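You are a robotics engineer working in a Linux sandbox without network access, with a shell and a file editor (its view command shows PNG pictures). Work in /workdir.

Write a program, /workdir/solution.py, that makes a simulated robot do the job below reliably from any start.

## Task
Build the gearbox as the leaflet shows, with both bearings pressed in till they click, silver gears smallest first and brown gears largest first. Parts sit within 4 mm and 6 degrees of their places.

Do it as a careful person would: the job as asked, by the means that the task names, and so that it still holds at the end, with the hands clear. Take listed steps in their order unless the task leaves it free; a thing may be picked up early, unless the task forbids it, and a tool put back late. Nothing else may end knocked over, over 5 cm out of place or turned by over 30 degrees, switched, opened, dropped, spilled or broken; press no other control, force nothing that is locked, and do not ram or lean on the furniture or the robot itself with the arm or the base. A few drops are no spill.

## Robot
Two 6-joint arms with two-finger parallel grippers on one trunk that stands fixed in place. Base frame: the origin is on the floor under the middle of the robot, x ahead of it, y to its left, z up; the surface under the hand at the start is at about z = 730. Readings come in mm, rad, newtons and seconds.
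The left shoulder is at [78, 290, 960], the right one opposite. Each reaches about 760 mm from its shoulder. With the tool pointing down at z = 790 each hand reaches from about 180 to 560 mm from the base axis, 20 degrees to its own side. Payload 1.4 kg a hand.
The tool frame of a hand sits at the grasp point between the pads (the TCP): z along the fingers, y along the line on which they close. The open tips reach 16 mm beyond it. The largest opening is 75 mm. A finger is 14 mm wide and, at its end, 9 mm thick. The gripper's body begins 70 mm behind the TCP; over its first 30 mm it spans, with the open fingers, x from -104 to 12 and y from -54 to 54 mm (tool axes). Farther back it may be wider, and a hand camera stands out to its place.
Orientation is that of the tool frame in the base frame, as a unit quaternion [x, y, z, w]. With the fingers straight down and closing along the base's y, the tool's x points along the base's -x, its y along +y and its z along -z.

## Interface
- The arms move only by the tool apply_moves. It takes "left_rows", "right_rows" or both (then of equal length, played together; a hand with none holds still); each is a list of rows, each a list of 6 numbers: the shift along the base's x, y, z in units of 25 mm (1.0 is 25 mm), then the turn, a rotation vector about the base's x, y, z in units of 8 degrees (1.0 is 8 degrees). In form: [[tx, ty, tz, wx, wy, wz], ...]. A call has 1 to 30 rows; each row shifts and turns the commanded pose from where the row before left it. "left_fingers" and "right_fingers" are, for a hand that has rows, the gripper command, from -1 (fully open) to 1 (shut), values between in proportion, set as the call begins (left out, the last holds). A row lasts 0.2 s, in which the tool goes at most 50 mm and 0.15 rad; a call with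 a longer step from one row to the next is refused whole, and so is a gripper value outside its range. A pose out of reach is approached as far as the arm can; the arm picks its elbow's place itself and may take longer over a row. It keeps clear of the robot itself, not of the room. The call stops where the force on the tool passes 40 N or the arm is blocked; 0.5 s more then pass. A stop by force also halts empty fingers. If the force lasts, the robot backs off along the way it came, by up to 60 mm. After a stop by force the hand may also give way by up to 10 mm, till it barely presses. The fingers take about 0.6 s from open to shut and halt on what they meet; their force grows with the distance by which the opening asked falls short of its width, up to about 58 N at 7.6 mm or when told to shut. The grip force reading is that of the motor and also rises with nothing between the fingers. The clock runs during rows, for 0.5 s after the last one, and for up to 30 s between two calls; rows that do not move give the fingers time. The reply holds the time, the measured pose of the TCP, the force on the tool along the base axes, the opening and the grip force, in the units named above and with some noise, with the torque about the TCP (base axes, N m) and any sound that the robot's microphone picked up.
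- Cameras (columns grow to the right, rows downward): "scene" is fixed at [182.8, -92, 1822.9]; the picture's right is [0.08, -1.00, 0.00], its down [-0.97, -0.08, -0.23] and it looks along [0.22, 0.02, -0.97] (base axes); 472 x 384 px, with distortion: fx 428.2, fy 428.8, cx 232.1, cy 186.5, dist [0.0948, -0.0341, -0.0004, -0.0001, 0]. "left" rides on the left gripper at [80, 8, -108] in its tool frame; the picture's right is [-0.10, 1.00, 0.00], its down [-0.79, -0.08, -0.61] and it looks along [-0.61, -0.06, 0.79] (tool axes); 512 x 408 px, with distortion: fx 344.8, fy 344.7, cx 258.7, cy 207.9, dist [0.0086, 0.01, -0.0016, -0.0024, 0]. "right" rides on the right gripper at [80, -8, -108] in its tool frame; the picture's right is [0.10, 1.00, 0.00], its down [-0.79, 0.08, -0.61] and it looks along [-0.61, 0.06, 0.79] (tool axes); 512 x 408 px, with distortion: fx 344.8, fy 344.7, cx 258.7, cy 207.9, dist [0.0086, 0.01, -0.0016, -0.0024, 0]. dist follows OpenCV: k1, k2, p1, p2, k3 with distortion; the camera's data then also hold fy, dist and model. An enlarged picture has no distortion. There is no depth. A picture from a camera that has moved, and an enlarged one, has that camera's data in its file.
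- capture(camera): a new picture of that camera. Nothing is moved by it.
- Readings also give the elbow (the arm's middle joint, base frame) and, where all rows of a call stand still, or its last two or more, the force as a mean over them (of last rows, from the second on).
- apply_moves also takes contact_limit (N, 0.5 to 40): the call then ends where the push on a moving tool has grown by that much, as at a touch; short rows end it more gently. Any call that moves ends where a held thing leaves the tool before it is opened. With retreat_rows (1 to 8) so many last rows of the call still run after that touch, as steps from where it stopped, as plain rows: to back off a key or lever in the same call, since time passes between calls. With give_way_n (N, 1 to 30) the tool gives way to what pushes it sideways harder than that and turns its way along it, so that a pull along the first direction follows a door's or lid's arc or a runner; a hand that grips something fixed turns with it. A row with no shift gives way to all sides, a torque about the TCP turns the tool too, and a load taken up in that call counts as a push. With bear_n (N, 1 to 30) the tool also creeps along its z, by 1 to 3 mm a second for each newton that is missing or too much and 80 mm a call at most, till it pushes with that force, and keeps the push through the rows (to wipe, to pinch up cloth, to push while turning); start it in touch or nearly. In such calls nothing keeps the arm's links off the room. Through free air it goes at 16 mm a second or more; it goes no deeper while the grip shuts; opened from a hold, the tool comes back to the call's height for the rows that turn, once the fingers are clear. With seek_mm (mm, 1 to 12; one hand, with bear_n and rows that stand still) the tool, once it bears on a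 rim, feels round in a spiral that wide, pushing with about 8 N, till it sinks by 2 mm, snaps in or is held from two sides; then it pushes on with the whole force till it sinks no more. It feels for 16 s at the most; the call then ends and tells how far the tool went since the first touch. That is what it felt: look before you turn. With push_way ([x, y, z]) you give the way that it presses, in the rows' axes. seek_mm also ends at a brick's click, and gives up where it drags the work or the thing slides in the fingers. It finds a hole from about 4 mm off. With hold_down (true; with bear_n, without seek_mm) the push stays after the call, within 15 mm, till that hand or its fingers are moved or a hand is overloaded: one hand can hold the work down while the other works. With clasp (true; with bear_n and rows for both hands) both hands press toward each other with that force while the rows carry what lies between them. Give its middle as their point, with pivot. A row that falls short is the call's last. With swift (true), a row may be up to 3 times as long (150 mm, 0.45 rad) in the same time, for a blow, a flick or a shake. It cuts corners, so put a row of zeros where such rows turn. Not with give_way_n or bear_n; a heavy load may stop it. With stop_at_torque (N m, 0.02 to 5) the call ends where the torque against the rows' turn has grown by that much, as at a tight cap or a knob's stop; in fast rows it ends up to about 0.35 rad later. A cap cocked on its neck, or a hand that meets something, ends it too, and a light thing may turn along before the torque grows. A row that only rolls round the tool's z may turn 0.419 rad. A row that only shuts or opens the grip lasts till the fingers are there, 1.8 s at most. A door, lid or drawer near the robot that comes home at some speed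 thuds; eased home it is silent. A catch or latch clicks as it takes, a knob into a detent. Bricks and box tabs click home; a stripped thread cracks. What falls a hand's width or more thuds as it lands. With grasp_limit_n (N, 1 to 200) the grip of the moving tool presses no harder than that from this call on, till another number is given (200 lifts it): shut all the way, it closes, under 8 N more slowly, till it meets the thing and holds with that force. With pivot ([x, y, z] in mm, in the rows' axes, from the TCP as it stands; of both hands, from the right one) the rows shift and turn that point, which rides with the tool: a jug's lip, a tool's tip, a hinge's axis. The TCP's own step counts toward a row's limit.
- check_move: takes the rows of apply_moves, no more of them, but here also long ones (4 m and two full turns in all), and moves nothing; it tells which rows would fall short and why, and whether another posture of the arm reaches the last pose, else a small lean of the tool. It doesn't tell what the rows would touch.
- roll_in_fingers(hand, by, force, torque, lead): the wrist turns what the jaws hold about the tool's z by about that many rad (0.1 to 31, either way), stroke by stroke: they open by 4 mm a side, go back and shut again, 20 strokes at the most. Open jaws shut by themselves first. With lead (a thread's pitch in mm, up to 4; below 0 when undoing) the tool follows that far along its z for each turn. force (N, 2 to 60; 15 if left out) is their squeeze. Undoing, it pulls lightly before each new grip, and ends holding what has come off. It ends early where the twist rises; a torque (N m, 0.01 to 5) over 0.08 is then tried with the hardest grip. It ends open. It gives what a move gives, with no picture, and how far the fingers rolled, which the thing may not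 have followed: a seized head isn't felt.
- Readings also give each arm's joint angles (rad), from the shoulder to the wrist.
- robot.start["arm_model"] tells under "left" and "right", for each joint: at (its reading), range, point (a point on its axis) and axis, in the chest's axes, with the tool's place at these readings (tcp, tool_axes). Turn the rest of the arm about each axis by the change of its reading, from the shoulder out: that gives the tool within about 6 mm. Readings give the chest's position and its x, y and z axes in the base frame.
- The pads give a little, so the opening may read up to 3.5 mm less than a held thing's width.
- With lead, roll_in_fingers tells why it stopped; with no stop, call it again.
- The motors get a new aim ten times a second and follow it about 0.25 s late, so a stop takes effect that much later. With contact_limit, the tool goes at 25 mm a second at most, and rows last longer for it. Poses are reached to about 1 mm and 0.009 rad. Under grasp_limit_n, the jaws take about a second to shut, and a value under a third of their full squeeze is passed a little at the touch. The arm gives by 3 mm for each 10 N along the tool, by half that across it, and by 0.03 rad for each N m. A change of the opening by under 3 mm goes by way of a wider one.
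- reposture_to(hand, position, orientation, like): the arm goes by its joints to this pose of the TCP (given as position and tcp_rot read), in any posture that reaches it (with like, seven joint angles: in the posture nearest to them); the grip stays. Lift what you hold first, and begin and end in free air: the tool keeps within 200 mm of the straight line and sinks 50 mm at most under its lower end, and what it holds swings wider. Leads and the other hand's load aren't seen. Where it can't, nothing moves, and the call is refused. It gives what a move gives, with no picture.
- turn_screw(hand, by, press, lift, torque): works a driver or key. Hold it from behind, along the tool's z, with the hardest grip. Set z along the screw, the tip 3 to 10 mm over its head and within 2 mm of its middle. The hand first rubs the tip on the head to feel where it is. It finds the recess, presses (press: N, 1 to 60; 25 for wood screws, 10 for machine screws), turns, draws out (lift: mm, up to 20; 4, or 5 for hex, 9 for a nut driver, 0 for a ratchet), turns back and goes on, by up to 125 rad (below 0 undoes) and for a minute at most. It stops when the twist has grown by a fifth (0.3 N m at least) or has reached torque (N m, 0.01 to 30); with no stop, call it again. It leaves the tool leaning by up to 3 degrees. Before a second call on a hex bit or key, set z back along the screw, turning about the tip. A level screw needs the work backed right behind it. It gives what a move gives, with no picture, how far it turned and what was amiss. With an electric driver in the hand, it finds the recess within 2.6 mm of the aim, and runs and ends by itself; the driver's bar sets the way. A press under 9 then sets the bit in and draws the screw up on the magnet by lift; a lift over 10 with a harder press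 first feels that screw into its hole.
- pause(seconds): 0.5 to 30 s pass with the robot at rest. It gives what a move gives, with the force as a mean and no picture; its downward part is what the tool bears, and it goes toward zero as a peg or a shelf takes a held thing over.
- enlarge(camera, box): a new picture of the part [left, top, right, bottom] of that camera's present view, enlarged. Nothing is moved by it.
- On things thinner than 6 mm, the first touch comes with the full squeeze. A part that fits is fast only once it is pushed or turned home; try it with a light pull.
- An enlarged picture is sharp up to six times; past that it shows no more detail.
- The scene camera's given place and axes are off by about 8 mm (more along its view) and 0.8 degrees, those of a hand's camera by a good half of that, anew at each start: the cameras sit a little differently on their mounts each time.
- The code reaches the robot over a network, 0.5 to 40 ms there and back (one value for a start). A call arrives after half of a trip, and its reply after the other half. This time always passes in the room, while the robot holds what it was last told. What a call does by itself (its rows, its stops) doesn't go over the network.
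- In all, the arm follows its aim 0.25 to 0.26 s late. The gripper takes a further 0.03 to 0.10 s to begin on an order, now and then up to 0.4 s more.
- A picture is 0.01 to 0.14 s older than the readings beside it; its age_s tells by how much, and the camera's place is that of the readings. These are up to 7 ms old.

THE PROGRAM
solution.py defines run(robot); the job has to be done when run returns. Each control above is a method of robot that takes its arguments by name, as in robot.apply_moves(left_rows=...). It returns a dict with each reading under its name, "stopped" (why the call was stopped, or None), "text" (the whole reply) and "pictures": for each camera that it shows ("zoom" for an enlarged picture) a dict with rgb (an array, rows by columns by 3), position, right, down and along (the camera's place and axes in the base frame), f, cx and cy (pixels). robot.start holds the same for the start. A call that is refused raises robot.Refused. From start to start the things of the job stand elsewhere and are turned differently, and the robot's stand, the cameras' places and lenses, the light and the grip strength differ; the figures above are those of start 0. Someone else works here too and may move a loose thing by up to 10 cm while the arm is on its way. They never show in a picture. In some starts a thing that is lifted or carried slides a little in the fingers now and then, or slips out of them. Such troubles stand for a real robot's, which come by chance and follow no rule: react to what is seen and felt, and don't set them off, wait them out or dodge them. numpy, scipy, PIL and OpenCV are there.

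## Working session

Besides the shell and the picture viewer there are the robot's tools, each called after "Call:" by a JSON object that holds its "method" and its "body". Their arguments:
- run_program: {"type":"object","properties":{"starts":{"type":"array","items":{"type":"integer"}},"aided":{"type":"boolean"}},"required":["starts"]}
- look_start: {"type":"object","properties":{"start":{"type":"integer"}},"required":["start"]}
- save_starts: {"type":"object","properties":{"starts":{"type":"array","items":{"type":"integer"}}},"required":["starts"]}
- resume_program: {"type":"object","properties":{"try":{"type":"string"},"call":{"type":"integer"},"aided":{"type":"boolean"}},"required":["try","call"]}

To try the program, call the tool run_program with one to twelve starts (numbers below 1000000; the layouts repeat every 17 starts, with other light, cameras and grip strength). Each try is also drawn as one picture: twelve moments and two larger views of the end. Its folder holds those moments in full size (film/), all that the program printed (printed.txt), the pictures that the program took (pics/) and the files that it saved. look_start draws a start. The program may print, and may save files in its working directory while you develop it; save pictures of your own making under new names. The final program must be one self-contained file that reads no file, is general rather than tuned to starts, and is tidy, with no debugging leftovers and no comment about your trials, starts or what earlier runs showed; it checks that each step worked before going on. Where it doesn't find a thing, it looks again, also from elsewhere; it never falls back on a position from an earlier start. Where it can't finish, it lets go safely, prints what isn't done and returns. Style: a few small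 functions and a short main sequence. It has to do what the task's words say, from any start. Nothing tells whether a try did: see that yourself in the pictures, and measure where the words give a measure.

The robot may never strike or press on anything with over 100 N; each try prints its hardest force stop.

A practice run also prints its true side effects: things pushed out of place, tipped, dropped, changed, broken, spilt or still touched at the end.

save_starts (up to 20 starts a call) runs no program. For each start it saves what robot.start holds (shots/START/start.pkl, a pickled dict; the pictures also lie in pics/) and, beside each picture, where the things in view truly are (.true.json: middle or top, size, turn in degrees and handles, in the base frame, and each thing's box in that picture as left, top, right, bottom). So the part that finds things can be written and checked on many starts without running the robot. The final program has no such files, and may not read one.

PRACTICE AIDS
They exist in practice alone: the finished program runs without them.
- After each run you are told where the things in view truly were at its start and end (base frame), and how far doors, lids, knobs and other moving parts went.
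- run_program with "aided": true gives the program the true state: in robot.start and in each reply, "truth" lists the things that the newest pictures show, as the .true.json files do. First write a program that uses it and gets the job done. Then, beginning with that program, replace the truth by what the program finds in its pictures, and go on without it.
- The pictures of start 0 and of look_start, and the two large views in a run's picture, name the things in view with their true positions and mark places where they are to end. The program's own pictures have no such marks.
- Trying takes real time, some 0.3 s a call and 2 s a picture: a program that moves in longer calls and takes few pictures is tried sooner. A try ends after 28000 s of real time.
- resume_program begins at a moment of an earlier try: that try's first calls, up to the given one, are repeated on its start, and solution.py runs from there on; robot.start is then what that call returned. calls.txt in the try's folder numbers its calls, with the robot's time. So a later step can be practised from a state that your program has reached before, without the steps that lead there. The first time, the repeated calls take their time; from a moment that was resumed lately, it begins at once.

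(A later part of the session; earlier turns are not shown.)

```bash
cd /workdir && wc -l src/*.py && cat src/a_head.py src/b_models.py
```

```text
   81 src/a_head.py
  300 src/b_models.py
  199 src/c_vision.py
  204 src/d_arm.py
  151 src/e_bench.py
  124 src/f_plan.py
  277 src/g_skills.py
 1336 total
"""Builds the gearbox: bearings, shafts, gears and bridge, in the leaflet's order.

Everything is found by fitting edge models to pictures of the hand cameras. The housing
serves as the gauge that tells how a hand truly stands. Lengths are in mm, angles in
degrees, poses are 4 x 4 matrices in the base frame.
"""
import cv2
import numpy as np
from numpy.linalg import inv, norm
from scipy.spatial.transform import Rotation

TABLE = 730.0
SAFE = TABLE + 112          # whatever travels stays above this
HOPELESS = 100.0            # in planning, a cost of a few points is a liking; this much is a bar
RANDOM = np.random.default_rng(0)


class Setback(Exception):
    """A step did not work; it is tried again from a fresh look."""


class GiveUp(Exception):
    """The job can't be finished."""


class Lost(Setback):
    def __init__(self, part):
        super().__init__(f"the {part.name} is not where it should be")


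# ---------------------------------------------------------------- poses

def pose(position=(0, 0, 0), rotation=(0, 0, 0)):
    """Pose(s) from position(s) and rotation vector(s)."""
    position, rotation = np.broadcast_arrays(np.asarray(position, float), np.radians(rotation))
    result = np.tile(np.eye(4), position.shape[:-1] + (1, 1))
    matrices = Rotation.from_rotvec(rotation.reshape(-1, 3)).as_matrix()
    result[..., :3, :3] = matrices.reshape(result[..., :3, :3].shape)
    result[..., :3, 3] = position
    return result


def turn(axis, angle):
    return pose(rotation=np.multiply.outer(angle, np.eye(3)["xyz".index(axis)]))


DOWN = turn("y", 180)       # the tool with its fingers straight down


def rotation_of(poses):
    matrices = poses[..., :3, :3]
    return Rotation.from_matrix(matrices.reshape(-1, 3, 3)).as_rotvec(degrees=True).reshape(matrices.shape[:-1])


def angle_between(poses, other):
    return norm(rotation_of(poses @ inv(other)), axis=-1)


def carry(poses, points):
    """The points, given in the frame of the pose(s), in the outer frame."""
    moved = np.atleast_2d(points) @ np.swapaxes(poses[..., :3, :3], -1, -2) + poses[..., None, :3, 3]
    return moved if np.ndim(points) > 1 else moved[..., 0, :]


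def nudged(poses, about, shift, rotation):
    """The pose(s) turned about a point and shifted, in the outer frame."""
    return pose(about + shift, rotation) @ pose(-about) @ poses


def heading(vector):
    return np.degrees(np.arctan2(vector[..., 1], vector[..., 0]))


def tilt_of(placed):
    return np.degrees(np.arccos(np.clip(placed[..., 2, 2], -1, 1)))


def unit(vectors):
    return vectors / (norm(vectors, axis=-1, keepdims=True) + 1e-12)


# ---------------------------------------------------------------- shapes
# An edge is a row of a point and the edge's direction there. A thing's edges come in two
# groups, and a picture has to show both for the thing to count as seen.

def circle(radius, z, count, x=0.0, y=0.0):
    angle = np.arange(count) * 2 * np.pi / count
    cos, sin = np.cos(angle), np.sin(angle)
    return np.c_[x + radius * cos, y + radius * sin, 0 * cos + z, -sin, cos, 0 * cos]


def line(start, end, count):
    start, span = np.array(start, float), np.subtract(end, start)
    return np.c_[start + np.outer((np.arange(count) + 0.5) / count, span), np.tile(unit(span), (count, 1))]


def carry_edges(poses, edges):
    points = carry(poses, edges[:, :3])
    return np.concatenate([points, carry(poses, edges[:, :3] + edges[:, 3:]) - points], -1).reshape(-1, 6)


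class Thing:
    """Something that can be seen. Its frame has the origin under its middle and z up."""
    round = True            # it may stand at any turn about its z
    colour = None           # "brown", "silver" or "red", judged at self.patches
    good = 0.55             # the least score that counts as seen
    shown = 0.75            # the share of it that a picture should hold
    curved = 1.0            # how much straight edges count against a spot being its middle
    grip_height, leeway = 4.5, 2.5  # where the fingertips come to lie on it, and how exactly
    doubt = 2.5             # the tilt that a picture can't be sure of
    proud = 0.0             # how far above its seat it rests when it is only set down
    steepest = 0.4          # the least cosine between its z and the line to the eye at which to search for it

    def __init__(self, name, radius, height, seat=(0, 0, 0)):
        self.name, self.radius, self.height, self.seat = name, radius, height, pose(seat)
        self.middle = np.array([0, 0, height / 2])
        self.size, self.width = radius, 2 * radius
        self.guides = np.zeros((1, 3))
        self.pose, self.score, self.last_place = None, 0.0, None
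        self.placed = self.fitted = False       # let go at its seat; seen to sit there
        self.tried = []         # tool poses at which it could not be taken
        self.detour = 14.0      # the cost of setting it down to take it anew

    @property
    def place(self):
        return carry(self.pose, self.middle)

    def lumps(self):
        return [carry(self.pose, lump) for lump in self.body()]

    def clearance(self):
        """How far its lowest point is above the table."""
        return np.vstack(self.lumps())[:, 2].min() - TABLE

    def turned_like(self, placed, other):
        """The pose, turned about its own z to match the other pose as far as the shape allows."""
        angle = heading((inv(placed) @ other)[:3, 0])
        return placed @ turn("z", angle if self.round else 180 * round(angle / 180))

    def holds(self, height=None):
        """For each turn and each way of holding it, the tool's pose with the fingertips at that height."""
        slants, offsets = np.array(self.ways(), float).T
        tips = np.c_[np.clip(slants / 5, -4, 3), 0 * slants, 0 * slants + 16]
        places = np.c_[offsets, 0 * slants, 0 * slants + (height or self.grip_height)]
        return self.turns()[:, None] @ pose(places) @ turn("y", -slants) @ DOWN @ pose(-tips)

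    def turns(self):
        return turn("z", np.arange(0, 360, 10))

    def ways(self):
        """The slant between its z and the fingers, and how far past its middle the fingertips lie."""
        return [(slant, 0) for slant in range(-30, 51, 5)] + [(50, -0.35 * self.radius)]

    def measure(self, holds):
        """The slant and the offset of these holds."""
        slants = np.degrees(np.arctan2(-holds[..., 2, 0], -holds[..., 2, 2]))
        return slants, norm(carry(holds, (0, 0, 16))[..., :2], axis=-1)

    def rise(self, placed):
        """How far the fingertips must rise from their hold to be clear of it."""
        top = carry(placed, np.vstack(self.body()))[:, 2].max()
        return top - carry(placed, (0, 0, self.grip_height))[2] + 8

    def hold_cost(self, holds):
        """How ill it would go into its seat from these holds."""
        slants, offsets = self.measure(holds)
        return (slants / 14) ** 2 + (offsets / self.size * 6) ** 2

    def steadied(self, seen, like):
        """The seen pose with the other pose's z, if the two differ by less than a picture can tell."""
        axis = np.degrees(np.cross(seen[:3, 2], like[:3, 2]))
        close = seen[:3, 2] @ like[:3, 2] > np.cos(np.radians(self.doubt))
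        return nudged(seen, carry(seen, (0, 0, self.height)), 0, axis) if close else seen

    def laid(self, hold):
        """How it would rest on the origin if it were set down from this hold."""
        return np.eye(4)

    def visible(self, group, cosine):
        """Which edges of a group show, for each cosine between its z and the line to the eye."""
        return np.outer(cosine > self.steepest - 0.3, np.ones(len(self.outline[group])))

    def facing(self, poses, eye):
        return poses

    def rests(self, grain):
        """Batches of random ways in which it may rest on spots whose edges run along these headings."""
        tilt = RANDOM.uniform(0, 35, len(grain)) * (RANDOM.random(len(grain)) < 0.5)
        lift = pose(np.outer(self.radius * np.sin(np.radians(tilt)), (0, 0, 1)))
        before, after = turn("z", RANDOM.uniform(0, 360, (2, len(grain))))
        return [lift @ before @ turn("x", tilt) @ after]

    def resting(self, poses):
        """How likely it is that it rests at these poses."""
        sine = norm(poses[:, :2, 2], axis=1)
        lowest = poses[:, 2, 3] + self.height * np.minimum(poses[:, 2, 2], 0) - self.radius * sine - TABLE
        return 1 / (1 + ((lowest - 3) / 28) ** 4 + (self.odd_tilt(poses) / 45) ** 4)

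    def odd_tilt(self, poses):
        return tilt_of(poses)

    def body(self):
        """Convex lumps of points that enclose it."""
        return [np.vstack([circle(self.radius, z, 16)[:, :3] for z in (0, self.height)])]


class Bearing(Thing):
    colour, good, doubt = "red", 0.65, 6.5

    def __init__(self, name, radius, height, seat):
        super().__init__(name, radius, height, seat)
        self.outline = [np.vstack([circle(share * radius, height, 40) for share in shares])
                        for shares in ((0.98, 0.577), (0.845, 0.436))]
        self.patches = circle(0.71 * radius, height, 24)[:, :3]
        self.grip_height, self.leeway = 0.48 * height, 0.17 * height
        self.proud = 30 - seat[2] - 2.5
        self.entry = 30 - seat[2] + 5


class Gear(Thing):
    def __init__(self, name, teeth, seat):
        pitch = 0.8 * teeth
        super().__init__(name, pitch - 0.6, 13.0, seat)
        self.colour = "brown" if "brown" in name else "silver"
        bore = 10.85 if self.colour == "brown" else 8.85
        root, tip, face = pitch - 2.0, pitch + 1.2, 11.5
        tooth = np.vstack([line((root, 1.72 * side, face), (tip, 0.63 * side, face), 4)[1:3] for side in (1, -1)]
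                          + [circle(tip, face, 1), circle(root, face, 2 * teeth)[1:2]])
        self.outline = [carry_edges(turn("z", np.arange(teeth) * 360 / teeth), tooth),
                        np.vstack([circle(bore + 3.3, 13, 36), circle(bore + 1, 13, 36), circle(bore, 12, 40)])]
        self.patches = circle((bore + 1 + root) / 2, 12, 24)[:, :3]
        self.entry = 97 - seat[2]


class Shaft(Thing):
    good, curved, steepest = 0.48, 0.0, -1
    grip_height, leeway, entry, doubt = 42.0, 5.0, 24.0, 0.0

    def __init__(self, name, journal, spline, seat):
        super().__init__(name, spline, 78.0, seat)
        self.colour = "brown" if "brown" in name else "shiny"
        collar = spline + 3.1
        self.profile = np.array([(0, journal - 1.2), (1.2, journal), (20.7, journal), (20.71, collar), (23.4, collar),
                                 (23.41, spline), (61, spline), (63.4, spline - 1.85), (63.41, 5.6), (74.5, 5.6), (78, 2.95)])
        self.size = 22.0
        self.patches = line((0, 0, 25), (0, 0, 70), 24)[:, :3]
        rings = [circle(radius, z, int(3 * radius)) for z, radius in np.delete(self.profile, (0, 6), 0)]
        flanks = [line((0, side * radius, low), (0, side * radius, high), count) for side in (1, -1)
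                  for radius, low, high, count in ((journal, 2, 20, 10), (spline, 24, 61, 20), (5.6, 64, 74, 8))]
        self.outline = [np.vstack(rings), np.vstack(flanks)]
        eyes = carry(turn("y", np.arange(0, 181, 5)), (0, 0, 250)) + self.middle
        self.sights = [np.array([self.unhidden(edges[:, :3], eye) for eye in eyes]) for edges in self.outline]

    def unhidden(self, points, eye):
        ray = points[:, None] + unit(eye - points)[:, None] * np.r_[0.5, 1:12, 12:60:2][:, None]
        return ~(norm(ray[..., :2], axis=-1) < np.interp(ray[..., 2], *self.profile.T, 0, 0) - 0.4).any(1)

    def visible(self, group, cosine):
        shown = self.sights[group][np.round(np.degrees(np.arccos(cosine)) / 5).astype(int)]
        return shown * (abs(cosine) < 0.97)[:, None]

    def facing(self, poses, eye):
        return poses @ turn("z", heading(carry(inv(poses), eye)))

    def rests(self, grain):
        lying = pose((0, 0, 11)) @ turn("z", grain) @ turn("y", RANDOM.normal(90, 6, len(grain))) @ pose(-self.middle)
        return [turn("z", grain), lying]

    def ways(self):
        return [(slant, 0) for slant in np.r_[-120:-70:10, 5:66:5, 70:130:10]]

    def hold_cost(self, holds):
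        slants = self.measure(holds)[0]
        return np.where(abs(slants - 33) < 35, np.minimum(((slants - 20) / 8) ** 2, abs(slants) / 12 + 1), HOPELESS)

    def laid(self, hold):
        return np.eye(4) if abs(self.measure(hold)[0]) < 48 else pose((-39, 0, self.radius + 2.5)) @ turn("y", 94)

    def odd_tilt(self, poses):
        return np.minimum(3 * tilt_of(poses), 1.6 * abs(tilt_of(poses) - 90))

    def body(self):
        return [np.vstack([circle(radius, z, 12)[:, :3] for z, radius in self.profile[index:index + 2]])
                for index in (1, 3, 5)] + [np.vstack([circle(5.6, z, 12)[:, :3] for z in (63, 78)])]


class Bridge(Thing):
    round, colour, shown, curved = False, "silver", 0.6, 0.0
    grip_height, entry = 4.0, 19.0
    HOLES = ((-78, 4.6), (-21.6, 6.3), (21.6, 6.3), (78, 4.6))

    def __init__(self, name, seat):
        super().__init__(name, 9.0, 12.0, seat)
        self.size, self.guides = 55.0, np.array([(0, -60, 0), (0, 60, 0)])
        rings = [circle(radius, z, count, y=y) for y, bore in self.HOLES
                 for radius, z, count in ((13.95, 12, 32), (bore + 1.6, 12, 20), (bore, 10.1, 20))]
        sides = [line((x, start, 10.8), (x, end, 10.8), 10)
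                 for x in (-8.6, 8.6) for start, end in ((-66, -34), (-9, 9), (34, 66))]
        edges = np.vstack(rings + sides)
        self.outline = [edges[edges[:, 1] < 0], edges[edges[:, 1] > 0]]
        self.patches = np.array([(0, y, 11) for y in (-60, -50, -40, -4, 4, 40, 50, 60)], float)

    def turns(self):
        return turn("z", np.tile([90, 270], 3)) @ turn("x", np.repeat([0, 10, -10], 2))

    def ways(self):
        return [(slant, offset) for slant in range(-30, 46, 5) for offset in (0, 50, -50)]

    def rests(self, grain):
        return [turn("z", grain + 90)]

    def body(self):
        bar = np.array([(x, y, z) for x in (-9, 9) for y in (-78, 78) for z in (1, 11)], float)
        return [bar] + [np.vstack([circle(14, z, 12, y=y)[:, :3] for z in (0, 12)]) for y, _ in self.HOLES]


class Housing(Thing):
    round, good, shown = False, 0.5, 0.3
    BOSSES = [(side * x, y) for x, y in ((56.4, 0), (34.6, 84), (41.8, -84.1)) for side in (1, -1)]

    def __init__(self):
        super().__init__("housing", 75.0, 40.0)
        parts = []
        for side in (1, -1):
            parts += [line((74.3 * side, -112, 8), (74.3 * side, 112, 8), 30),
                      line((-72, 114.2 * side, 8), (72, 114.2 * side, 8), 20),
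                      circle(7.3, 8, 14, 63, 103.2 * side), circle(7.3, 8, 14, -63, 103.2 * side),
                      circle(6.9, 77, 20, y=78 * side), circle(2.5, 85.5, 10, y=78 * side)]
        for x, y in self.BOSSES:
            parts += [circle(7.2, 29.3, 14, x, y), circle(3.3, 29.3, 10, x, y)]
        for wall in (self.wall(58.16, 98.2, 0.672), self.wall(52.27, 91.62, 0.617)):
            parts.append(wall[norm(wall[:, None, :2] - self.BOSSES, axis=2).min(1) > 10])
        self.outline = [np.vstack(parts + [circle(radius, 29.1, 40, y=y) for y, radius in ((21.6, 18), (-21.6, 24))])]

    @staticmethod
    def wall(width, length, power):
        angle = np.linspace(0, 2 * np.pi, 2001)
        y = length * np.sign(np.sin(angle)) * abs(np.sin(angle)) ** power
        x = (width - 0.0665 * y) * np.sign(np.cos(angle)) * abs(np.cos(angle)) ** power
        way = np.r_[0, np.cumsum(np.hypot(np.diff(x), np.diff(y)))]
        even = np.linspace(0, way[-1], 481)
        points = np.c_[np.interp(even, way, x), np.interp(even, way, y), 0 * even + 29.1]
        return np.c_[points[1::3], unit(points[2::3] - points[:-1:3])]

    def rests(self, grain):
        return [pose(rotation=RANDOM.normal(0, (3, 3, 6), (len(grain), 3)))]

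    def body(self):
        def prism(ring, top):
            return np.vstack([np.c_[ring[:, :2], 0 * ring[:, 0] + z] for z in (0, top)])
        plate = np.array([(75, 115), (-75, 115), (-75, -115), (75, -115)])
        return ([prism(plate, 9), prism(self.wall(58.2, 98.2, 0.672)[::4], 30)]
                + [prism(circle(7.2, 0, 10, x, y), 30) for x, y in self.BOSSES]
                + [prism(circle(7.3, 0, 10, x, y), 15) for x in (-63, 63) for y in (-103, 103)]
                + [prism(circle(7, 0, 10, y=y), 87) for y in (-78, 78)])


class Fingers(Thing):
    """The outline of both fingers as their camera sees it, in the tool frame."""
    round, good, steepest = False, 0.7, -1
    CORNERS = np.array([(-34.9, 0, -24.6), (-7.3, 0.2, 16), (5.3, 0.1, 16.1), (6.2, 2.7, 16.2),
                        (6.3, 7.6, -11.9), (7.5, 18.8, -41)])

    def __init__(self, opening):
        super().__init__("fingers", 40.0, 0.0)
        corners = self.CORNERS + (0, opening / 2, 0)
        one = np.vstack([line(corners[i], corners[i + 1], count) for i, count in enumerate((20, 10, 6, 24, 20))])
        self.outline = [one, one * (1, -1, 1, 1, -1, 1)]


def leaflet_parts():
    """The parts in the order in which they go in, each with its place in the housing."""
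    small, large = 21.6, -21.6
    return [Bearing("small bearing", 14, 8, (0, small, 26)), Bearing("large bearing", 20, 12, (0, large, 22)),
            Shaft("silver shaft", 5.7, 8.2, (0, small, 13)), Shaft("brown shaft", 8.1, 10.1, (0, large, 13)),
            Gear("large brown gear", 34, (0, large, 37)), Gear("small silver gear", 20, (0, small, 37)),
            Gear("medium brown gear", 30, (0, large, 50)), Gear("medium silver gear", 24, (0, small, 50)),
            Gear("small brown gear", 25, (0, large, 63)), Gear("large silver gear", 29, (0, small, 63)),
            Bridge("bridge", (0, 0, 77))]
```

```bash
cd /workdir && cat src/c_vision.py src/d_arm.py
```

```text
# ---------------------------------------------------------------- seeing

def sample(image, u, v):
    return cv2.remap(image, u.astype(np.float32), v.astype(np.float32), cv2.INTER_LINEAR)


class View:
    """One enlarged picture, with the pose of its camera."""

    def __init__(self, picture, camera):
        self.rgb, self.f, self.camera = np.ascontiguousarray(picture["rgb"]), picture["f"], camera
        self.lens = np.array([[self.f, 0, picture["cx"], 0], [0, self.f, picture["cy"], 0], [0, 0, 1, 0]])
        image = cv2.GaussianBlur(np.sqrt(self.rgb.astype(np.float32) / 255 + 0.02), (0, 0), 1.0)
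        self.slope = gx, gy = cv2.Sobel(image, -1, 1, 0, scale=1 / 8), cv2.Sobel(image, -1, 0, 1, scale=1 / 8)
        power = (gx * gx + gy * gy).mean(2) + 1e-12
        soft = sum(cv2.GaussianBlur(slope, (0, 0), 3) ** 2 for slope in self.slope).mean(2)
        crisp = np.maximum(power - soft, 0)
        self.faint = float(np.clip(2 * np.sqrt(np.quantile(power, 0.4)), 0.003, 0.006))
        self.field = np.dstack([(gx * gx - gy * gy).mean(2), (2 * gx * gy).mean(2), power])
        self.field *= (crisp / (crisp + self.faint ** 2) / power)[..., None]
        self.hide([])

    @property
    def eye(self):
        return self.camera[:3, 3]

    def hide(self, lumps):
        """Leaves out what these convex lumps cover."""
        self.shown = np.ones(self.rgb.shape[:2], np.float32)
        for lump in lumps:
            hull = cv2.convexHull(self.pixels(lump).clip(-9999, 9999).astype(np.int32))
            cv2.fillConvexPoly(self.shown, hull, 0)
        self.shown = cv2.erode(self.shown, np.ones((7, 7)), borderValue=0)
        field = self.field * self.shown[..., None]
        self.levels = [np.dstack([cv2.GaussianBlur(field[..., :2], (0, 0), blur), self.shown])
                       for blur in (3.0, 1.5, 0.3)]

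    def pixels(self, points):
        image = carry(self.lens @ inv(self.camera), points)
        return image[..., :2] / np.maximum(image[..., 2:], 1)

    def on_plane(self, pixels, z):
        rays = np.c_[(pixels - self.lens[:2, 2]) / self.f, np.ones(len(pixels))] @ self.camera[:3, :3].T
        return self.eye + rays * ((z - self.eye[2]) / np.minimum(rays[:, 2], -0.05))[:, None]

    def trace(self, edges, poses):
        """Pixel places and pixel directions of the edges, for each pose."""
        matrix = (self.lens @ inv(self.camera) @ poses).astype(np.float32)
        edges = edges.astype(np.float32)
        point, way = matrix[..., :3] @ edges[:, :3].T + matrix[..., 3:], matrix[..., :3] @ edges[:, 3:].T
        u, v = point[:, 0] / point[:, 2], point[:, 1] / point[:, 2]
        return u, v, way[:, 0] - u * way[:, 2], way[:, 1] - v * way[:, 2]

    def cosines(self, thing, poses):
        return (unit(self.eye - carry(poses, thing.middle)) * poses[:, :3, 2]).sum(1).clip(-1, 1)

    def rate(self, thing, poses, level=2, most=400):
        """For each pose, how well the picture shows the thing's edges there, from 0 to 1."""
        poses = thing.facing(poses, self.eye)
        cosines, shares = self.cosines(thing, poses), []
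        for group, edges in enumerate(thing.outline):
            chosen = RANDOM.permutation(len(edges))[:most // len(thing.outline)]
            visible = thing.visible(group, cosines)[:, chosen]
            u, v, du, dv = self.trace(edges[chosen], poses)
            field = sample(self.levels[level], u, v) * visible[..., None]
            match = (field[..., 0] * (dv * dv - du * du) - field[..., 1] * 2 * du * dv) / (du * du + dv * dv + 1e-9)
            shares.append(match.sum(1) / np.maximum(field[..., 2].sum(1), thing.shown * visible.sum(1) + 1e-3))
        return np.prod(np.maximum(shares, 0.01), 0) ** (1 / len(shares)) if level else np.mean(shares, 0)

    def offsets(self, pixels, normals, reach):
        """How far along its normal the nearest clear edge lies from each pixel, and how sure that is."""
        steps = np.arange(-reach - 1, reach + 1.1, 0.5)
        u, v = (pixels[:, axis, None] + steps * normals[:, axis, None] for axis in (0, 1))
        gx, gy = (sample(slope, u, v) for slope in self.slope)
        nx, ny = normals[:, 0, None, None], normals[:, 1, None, None]
        across, along = norm(gx * nx + gy * ny, axis=2) / 1.73, norm(gy * nx - gx * ny, axis=2) / 1.73
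        inner = across[:, 1:-1]
        peak = (inner > across[:, :-2]) & (inner >= across[:, 2:]) & (inner > 2 * along[:, 1:-1])
        merit = peak * inner / (inner + 0.01) * np.exp(-(steps[1:-1] / reach) ** 2)
        row, best = np.arange(len(pixels)), merit.argmax(1) + 1
        before, top, after = across[row, best - 1], across[row, best], across[row, best + 1]
        offset = steps[best] + 0.25 * (before - after) / np.minimum(before - 2 * top + after, -1e-9)
        weight = (merit.max(1) > 0) * top ** 2 / (top ** 2 + self.faint ** 2) * sample(self.shown, u, v).min(1)
        return np.where(weight > 0, offset, 0), weight

    def snap(self, thing, placed, reaches=(3, 2, 2), stiffness=10.0):
        """Draws the thing's edges onto those of the picture; stiffness holds its turn back."""
        for reach in reaches:
            placed = thing.facing(placed, self.eye)
            cosine = self.cosines(thing, placed[None])
            edges = np.vstack([edges[thing.visible(group, cosine)[0] > 0] for group, edges in enumerate(thing.outline)])
            if len(edges) < 10:
                break
            u, v, du, dv = (values[0] for values in self.trace(edges, placed[None]))
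            normals = unit(np.c_[-dv, du])
            offset, weight = self.offsets(np.c_[u, v], normals, reach)
            local = carry(inv(self.camera) @ placed, edges[:, :3])
            pull = np.c_[normals, -(normals * local[:, :2]).sum(1) / local[:, 2]] * self.f / local[:, 2:]
            pull, about = pull @ self.camera[:3, :3].T, carry(placed, thing.middle)
            slope = np.c_[pull, np.cross(carry(placed, edges[:, :3]) - about, pull)]
            step = np.zeros(6)
            for _ in range(4):
                trust = weight / (1 + ((offset - slope @ step) / (0.3 * reach)) ** 2)
                step = np.linalg.solve(slope.T @ (slope * trust[:, None]) + np.diag([0.01] * 3 + [stiffness] * 3),
                                       slope.T @ (trust * offset))
            placed = nudged(placed, about, step[:3], np.degrees(step[3:]))
        return placed

    def scatter(self, thing, poses, pixels):
        """The poses, each jolted so that the thing's edges move by about so many pixels."""
        about = carry(poses, thing.middle)
        ray = about - self.eye
        step = pixels * norm(ray[0]) / self.f
        noise = RANDOM.normal(size=(len(poses), 7)) * step * RANDOM.random((len(poses), 1))
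        return nudged(poses, about, noise[:, :3] + ray * noise[:, 6:] / thing.size * 0.7,
                      np.degrees(noise[:, 3:6] / thing.size) * (1.6, 1.6, 1))

    def climb(self, thing, poses, rounds, likely=None):
        """Lets each guess climb to a better score, and thins them out from round to round."""
        for level, pixels, brood, keep in rounds:
            family = self.scatter(thing, np.repeat(poses, brood, 0), pixels)
            family[::brood] = poses
            scores = self.rate(thing, family, level, 120 + 60 * level) * (likely(family) if likely else 1)
            scores = scores.reshape(-1, brood)
            poses = family[np.arange(len(poses)) * brood + scores.argmax(1)][np.argsort(-scores.max(1))[:keep]]
        return poses

    def fit(self, thing, poses, likely=None):
        """The best pose near these guesses, with its score first."""
        poses = poses[np.argsort(-self.rate(thing, poses, 0, 100))[:30]]
        poses = self.climb(thing, poses, ((0, 4, 20, 20), (1, 3, 25, 12), (1, 2, 40, 8), (1, 1.5, 40, 4)), likely)
        poses = np.array([self.snap(thing, guess, (4, 3, 2, 2)) for guess in poses])
        scores = self.rate(thing, poses)
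        return scores.max(), poses[scores.argmax()]

    def follow(self, thing, placed, slack):
        """The score and pose of the thing, which should be within about slack mm of the given pose."""
        count = int(min(300 + 20 * slack ** 2, 5000))
        spread = RANDOM.normal(size=(count, 6)) * RANDOM.random((count, 1)) ** 0.5
        poses = nudged(placed, carry(placed, thing.middle), 0.7 * slack * spread[:, :3],
                       min(slack * 15 / thing.size, 4) * spread[:, 3:])
        guesses = [self.fit(thing, poses)[1], self.snap(thing, placed, (8, 5, 3, 2, 2))]
        scores = self.rate(thing, np.array(guesses))
        return scores.max(), guesses[scores.argmax()]

    def colour_share(self, thing, poses):
        """For each pose, the share of the thing's face that has the thing's colour."""
        if thing.colour is None:
            return np.ones(len(poses))
        u, v = np.moveaxis(self.pixels(carry(poses, thing.patches)), -1, 0)
        red, green, blue = np.moveaxis(sample(self.rgb, u, v).astype(np.float32) + 1, -1, 0)
        brown = (blue < 0.42 * red) & (green < 0.68 * red) & (green > 1.3 * blue)
        is_red = (green < 0.62 * red) & (green < 1.35 * blue + 8)
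        shown = sample(self.shown, u, v)
        right = {"brown": brown, "red": is_red, "silver": blue > 0.6 * red, "shiny": ~brown & ~is_red}[thing.colour]
        return (right * shown).sum(1) / (shown.sum(1) + 0.5)

    def believes(self, thing, score, placed):
        return score > thing.good and self.colour_share(thing, placed[None])[0] > 0.5

    def spots(self, thing, count):
        """Random spots where edges are dense, and the heading along which the edges run there."""
        field = cv2.GaussianBlur(self.field, (0, 0), 9)
        busy = (field[..., 2] - thing.curved * norm(field[..., :2], axis=2)) * self.shown
        weight = np.maximum(busy - 0.12, 0).ravel() ** 2 + 1e-9
        v, u = np.divmod(RANDOM.choice(busy.size, count, p=weight / weight.sum()), busy.shape[1])
        grain = np.arctan2(field[v, u, 1], field[v, u, 0]) / 2
        pixels, along = np.c_[u, v] + RANDOM.random((count, 2)), np.c_[-np.sin(grain), np.cos(grain)]
        return pixels, heading(self.on_plane(pixels + along, TABLE) - self.on_plane(pixels, TABLE))

    def search(self, thing, allowed=lambda points: True, count=8000):
        """Likely poses of the thing at rest anywhere in the picture, the best first, each with its score."""
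        def likely(poses):
            return thing.resting(poses) * (self.cosines(thing, poses) > thing.steepest)

        pixels, grain = self.spots(thing, count)
        found = []
        for rests in thing.rests(grain + RANDOM.normal(0, 4, count) + RANDOM.choice((0, 180), count)):
            middle = carry(rests, thing.middle)
            poses = pose(self.on_plane(pixels, TABLE + middle[:, 2] + RANDOM.normal(3, 5, count)) - middle) @ rests
            poses = poses[(self.colour_share(thing, poses) > 0.3) & (likely(poses) > 0) & allowed(poses[:, :3, 3])]
            if not len(poses):
                continue
            poses = apart(thing, poses[np.argsort(-self.rate(thing, poses, 0, 60))], 5)[:100]
            poses = self.climb(thing, poses, ((0, 5, 20, 50), (0, 4, 25, 30), (1, 3, 30, 20), (1, 3, 30, 12)), likely)
            for guess in apart(thing, poses, 20)[:2]:
                score, placed = self.fit(thing, self.scatter(thing, np.repeat(guess[None], 100, 0), 3), likely)
                lowest = carry(placed, np.vstack(thing.body()))[:, 2].min() - TABLE
                if -25 < lowest < 35 and self.believes(thing, score + 0.1, placed):
                    found.append((score, placed))
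        return sorted(found, key=lambda result: -result[0])


def apart(thing, poses, step):
    """The first of the poses in each square of this size."""
    squares = np.floor(carry(poses, thing.middle)[:, :2] / step) @ (1, 1e4)
    return poses[np.sort(np.unique(squares, return_index=True)[1])]


# ---------------------------------------------------------------- an arm

DETAIL = 4.5                # pixels to the mm, at the most
SLAB = (170, 893)           # x and z of the front edge of the trunk, on which the arms stand
BULK = np.array([(x, y, z, 0) for x in (-104, 12) for y in (-54, 54) for z in (-70, -100)]      # the hand, as balls
                + [(80, 0, -108, 0), (80, 0, -135, 0), (-44, 0, -110, 55), (-44, 0, -167, 50)], float)
TIPS = np.array([[0.0, 0, 12]])


def camera_pose(picture):
    result = pose(picture["position"])
    result[:3, :3] = Rotation.from_matrix(np.c_[picture["right"], picture["down"], picture["along"]]).as_matrix()
    return result


def hand_lumps(opening):
    """The fingers' thin ends, their flaring roots, the body and the camera, as lumps in the tool frame."""
    end = [(x, y, z) for z, thick, xs in ((16, 3, (-7, 6)), (-12, 8, (-26, 7))) for x in xs for y in (0, thick)]
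    root = end[4:] + [(x, y, -60) for x in (-60, 8) for y in (0, 28)]
    boxes = (((-108, 16), (-58, 58), (-66, -130)), ((64, 96), (-26, 26), (-102, -142)))
    return ([(np.array(lump) + (0, opening / 2, 0)) * (1, side, 1) for lump in (end, root) for side in (1, -1)]
            + [np.array([(x, y, z) for x in xs for y in ys for z in zs], float) for xs, ys, zs in boxes])


class Arm:
    """One arm with its camera. Its readings are corrected by what the pictures have shown."""

    def __init__(self, robot, name):
        self.robot, self.name, self.reply = robot, name, robot.start
        self.side = 1 if name == "left" else -1
        self.base = np.array([60.0, 300.0 * self.side, 960.0])
        picture = robot.start["pictures"][name]
        self.f, self.centre = picture["f"], np.array([picture["cx"], picture["cy"]])
        self.read_camera = camera_pose(picture)
        self.mount = self.read_mount = inv(self.read_tool()) @ self.read_camera
        self.shift, self.lean = np.zeros(3), np.zeros(3)
        self.gauged = self.clicked = False
        self.held, self.grip = None, None       # the part in the fingers, and its pose in the tool frame
        self.spoilt = False                     # whether this hold has had its chance

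    def read_tool(self):
        rotation = Rotation.from_quat(self.reply[self.name + "_tcp_rot"]).as_rotvec(degrees=True)
        return pose(self.reply[self.name + "_position"], rotation)

    @property
    def opening(self):
        return self.reply[self.name + "_width"]

    @property
    def tool(self):
        return self.corrected(self.read_camera @ inv(self.mount))

    def corrected(self, tools, sign=1):
        about = tools[..., :3, 3]
        return nudged(tools, about, sign * self.shift, sign * carry(turn("z", heading(about - self.base)), self.lean))

    def settle_error(self, true_tool):
        read = self.read_camera @ inv(self.mount)
        self.shift = true_tool[:3, 3] - read[:3, 3]
        self.lean = carry(turn("z", -heading(read[:3, 3] - self.base)), rotation_of(true_tool @ inv(read)))

    def strain(self, tools):
        """How near the joints are to their ends, and the hand to the trunk: 0 is easy, above 1 is out of reach."""
        tools = self.corrected(tools, -1)
        x, z = tools[..., :3, 0], tools[..., :3, 2]
        wrist = tools[..., :3, 3] - 166.7 * z - 44 * x - self.base
        out = unit(wrist * (1, 1, 0))
        left = np.cross((0, 0, 1), out)
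        pitch = np.arctan2((z * out).sum(-1), -z[..., 2])
        link = np.sin(pitch)[..., None] * out - np.cos(pitch)[..., None] * (0, 0, 1)
        far, high = ((wrist - 73.7 * link) * out).sum(-1) - 20, (wrist - 73.7 * link)[..., 2]
        span = np.hypot(far, high)
        bend = np.arccos(np.clip((span ** 2 - 264 ** 2 - 252.2 ** 2) / (2 * 264 * 252.2), -1, 1))
        shoulder = np.arctan2(far, high) - np.arctan2(252.2 * np.sin(bend), 264 + 252.2 * np.cos(bend))
        ahead = np.cross(left, link)
        roll = np.arctan2((np.cross(ahead, x) * z).sum(-1), (ahead * x).sum(-1))
        nod = np.pi - pitch - shoulder - bend - 0.24
        beyond = carry(tools, BULK[:, :3])[..., ::2] - SLAB
        gap = (norm(np.maximum(beyond, 0), axis=-1) + np.minimum(beyond.max(-1), 0) - BULK[:, 3]).min(-1)
        return np.max([(span - 470) / 44, (200 - span) / 60, (abs(nod) - 1.3) / 0.2, (abs(roll) - 1.5) / 0.48,
                       (shoulder - 1.6) / 0.4, (-0.5 - shoulder) / 0.5, (abs((z * left).sum(-1)) - 0.5) / 0.45,
                       (38 - gap) / 30, 0 * span], axis=0)

    def send(self, rows, **options):
        rows = (np.array(rows, float) / ((25,) * 3 + (8,) * 3)).tolist()
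        self.note(self.robot.apply_moves(**{self.name + "_rows": rows}, **options))
        return self.reply["stopped"]

    def note(self, reply):
        self.reply = reply
        self.clicked |= "snap" in reply["text"] or "click" in reply["text"]
        self.read_camera = self.read_tool() @ self.read_mount

    def rest(self, seconds):
        self.note(self.robot.pause(seconds=seconds))

    def polar(self, tool):
        spoke = tool[:3, 3] - self.base
        return np.r_[heading(spoke), norm(spoke[:2]), spoke[2], rotation_of(turn("z", -heading(spoke)) @ tool @ DOWN)]

    def from_polar(self, values):
        spoke = np.stack([values[..., 1], 0 * values[..., 1], values[..., 2]], -1)
        return pose(self.base) @ turn("z", values[..., 0]) @ pose(spoke, values[..., 3:]) @ DOWN

    def move(self, target, pace=1.0, **options):
        """Goes to the pose, easing in and out, on an arc round the arm's base. Tells what stopped it."""
        start, end = self.polar(self.tool), self.polar(target)
        for count in range(1, 200):
            share = (1 - np.cos(np.linspace(0, np.pi, count + 1))) / 2
            path = self.from_polar(start + np.outer(share, end - start))
            rows = np.c_[np.diff(path[:, :3, 3], axis=0), rotation_of(path[1:] @ inv(path[:-1]))]
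            if norm(rows[:, :3], axis=1).max() < 42 * pace and norm(rows[:, 3:], axis=1).max() < 8.3:
                break
        for first in range(0, count, 30):
            if self.send(rows[first:first + 30], **options):
                break
        return self.reply["stopped"]

    def travel(self, target, pace=1.0, **options):
        """A move through free air, after which the arm has come to rest."""
        stretched = max(self.strain(target), self.strain(self.tool)) > 0.6
        if self.move(target, pace * (0.5 if stretched else 1), **options):
            raise Setback(f"the {self.name} arm was stopped: {self.reply['stopped']}")
        self.rest(2.0 if stretched else 0.5)
        if norm((target - self.tool)[:3, 3]) > 25:
            self.move(target, 0.5 * pace)
            self.rest(1.0)

    def nudge(self, goal, share=1.0, limit=14):
        """A slow move of that share of the way to the goal, which ends at a touch."""
        step = np.r_[(goal - self.tool)[:3, 3], rotation_of(goal @ inv(self.tool))] * share
        count = int(min(max(norm(step[:3]) / 4.5, norm(step[3:]) / 3) + 1, 30))
        stopped = self.send([step / count] * count, contact_limit=limit)
        if self.strain(self.tool) > 0.6:
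            self.rest(1.5)
        return stopped

    def bear_down(self, force, **options):
        self.send(np.zeros((10, 6)), bear_n=force, push_way=[0, 0, -1], **options)

    def open(self, opening):
        if self.held:
            self.held.pose, self.held = self.tool @ self.grip, None
        self.send(np.zeros((3, 6)), **{self.name + "_fingers": max(1 - opening / 37.5, -1)})

    def shut(self, part):
        """Grips the part, which the pads centre and square."""
        grip = inv(self.tool) @ part.pose
        pinch = carry(grip, (0, 0, part.grip_height))
        square = np.degrees(np.cross(grip[:3, 2], unit(grip[:3, 2] * (1, 0, 1))))
        self.held, self.grip, self.spoilt = part, nudged(grip, pinch, pinch * (0, -1, 0), square), False
        self.send(np.zeros((5, 6)), **{self.name + "_fingers": 1})

    def held_lumps(self, tool):
        return [carry(tool @ self.grip, lump) for lump in self.held.body()] if self.held else []

    def lumps(self):
        *fingers, body, _ = hand_lumps(self.opening)
        return [carry(self.tool, lump) for lump in fingers + [body[::2]]] + self.held_lumps(self.tool)

    def park(self):
        home = self.from_polar(np.array([45.0 * self.side, 200, 40, 0, 0, 0]))
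        if norm((home - self.tool)[:3, 3]) > 40:
            self.move(home)

    def view_pose(self, point, distance, swing=0.0):
        """A tool pose from which the camera has the point in the free half of its picture."""
        pitch, extra = (grid.ravel() for grid in np.meshgrid(np.arange(0, 50, 5.0), np.arange(0, 200, 10.0)))
        tools = turn("z", heading(point - self.base) + swing) @ turn("y", -pitch) @ DOWN
        sight = np.outer(distance + extra, unit(np.array([0, -0.3, 1]))) @ self.mount[:3, :3].T + self.mount[:3, 3]
        tools[:, :3, 3] = point - np.einsum("nij,nj->ni", tools[:, :3, :3], sight)
        cost = pitch + extra / 3 + 1000 * np.maximum(self.strain(tools) - 0.5, 0) + 1e4 * (tools[:, 2, 3] < SAFE + 16)
        return tools[cost.argmin()]

    def look(self, points=None, width=100):
        """A picture of at least that width, enlarged round the points or else round the upper middle."""
        middle = np.array([256.0, 0])
        if points is not None:
            local = carry(inv(self.tool @ self.mount), points)
            pixels = local[:, :2] / np.maximum(local[:, 2:], 20) * self.f + self.centre
            middle = (pixels.min(0) + pixels.max(0)) / 2
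            width = min(max(*np.ptp(pixels, axis=0) * (1, 1.25), width, 512 * self.f / DETAIL / local[:, 2].mean()), 510)
        size = np.array([width, width / 1.25])
        corner = np.clip(middle - size / 2, 0, (512, 408) - size)
        picture = self.robot.enlarge(camera=self.name, box=np.r_[corner, corner + size].round().tolist())
        picture = picture["pictures"]["zoom"]
        self.read_camera = camera_pose(picture)
        view = View(picture, self.tool @ self.mount)
        view.hide(self.lumps())
        return view

    def gauge_fingers(self):
        """Finds where the fingers truly are for the camera."""
        fingers = Fingers(self.opening)
        view = self.look(carry(self.tool, np.vstack(fingers.outline)[:, :3]))
        view.hide([])
        guesses = self.tool @ pose(RANDOM.normal(0, 4.5, (3000, 3)))
        guesses = guesses[np.argsort(-view.rate(fingers, guesses, 0))[:6]]
        fits = np.array([view.snap(fingers, guess, (8, 5, 3, 2, 2), 1e12) for guess in guesses])
        scores = view.rate(fingers, fits)
        if scores.max() > fingers.good:
            self.mount, self.gauged = inv(fits[scores.argmax()]) @ view.camera, True
```

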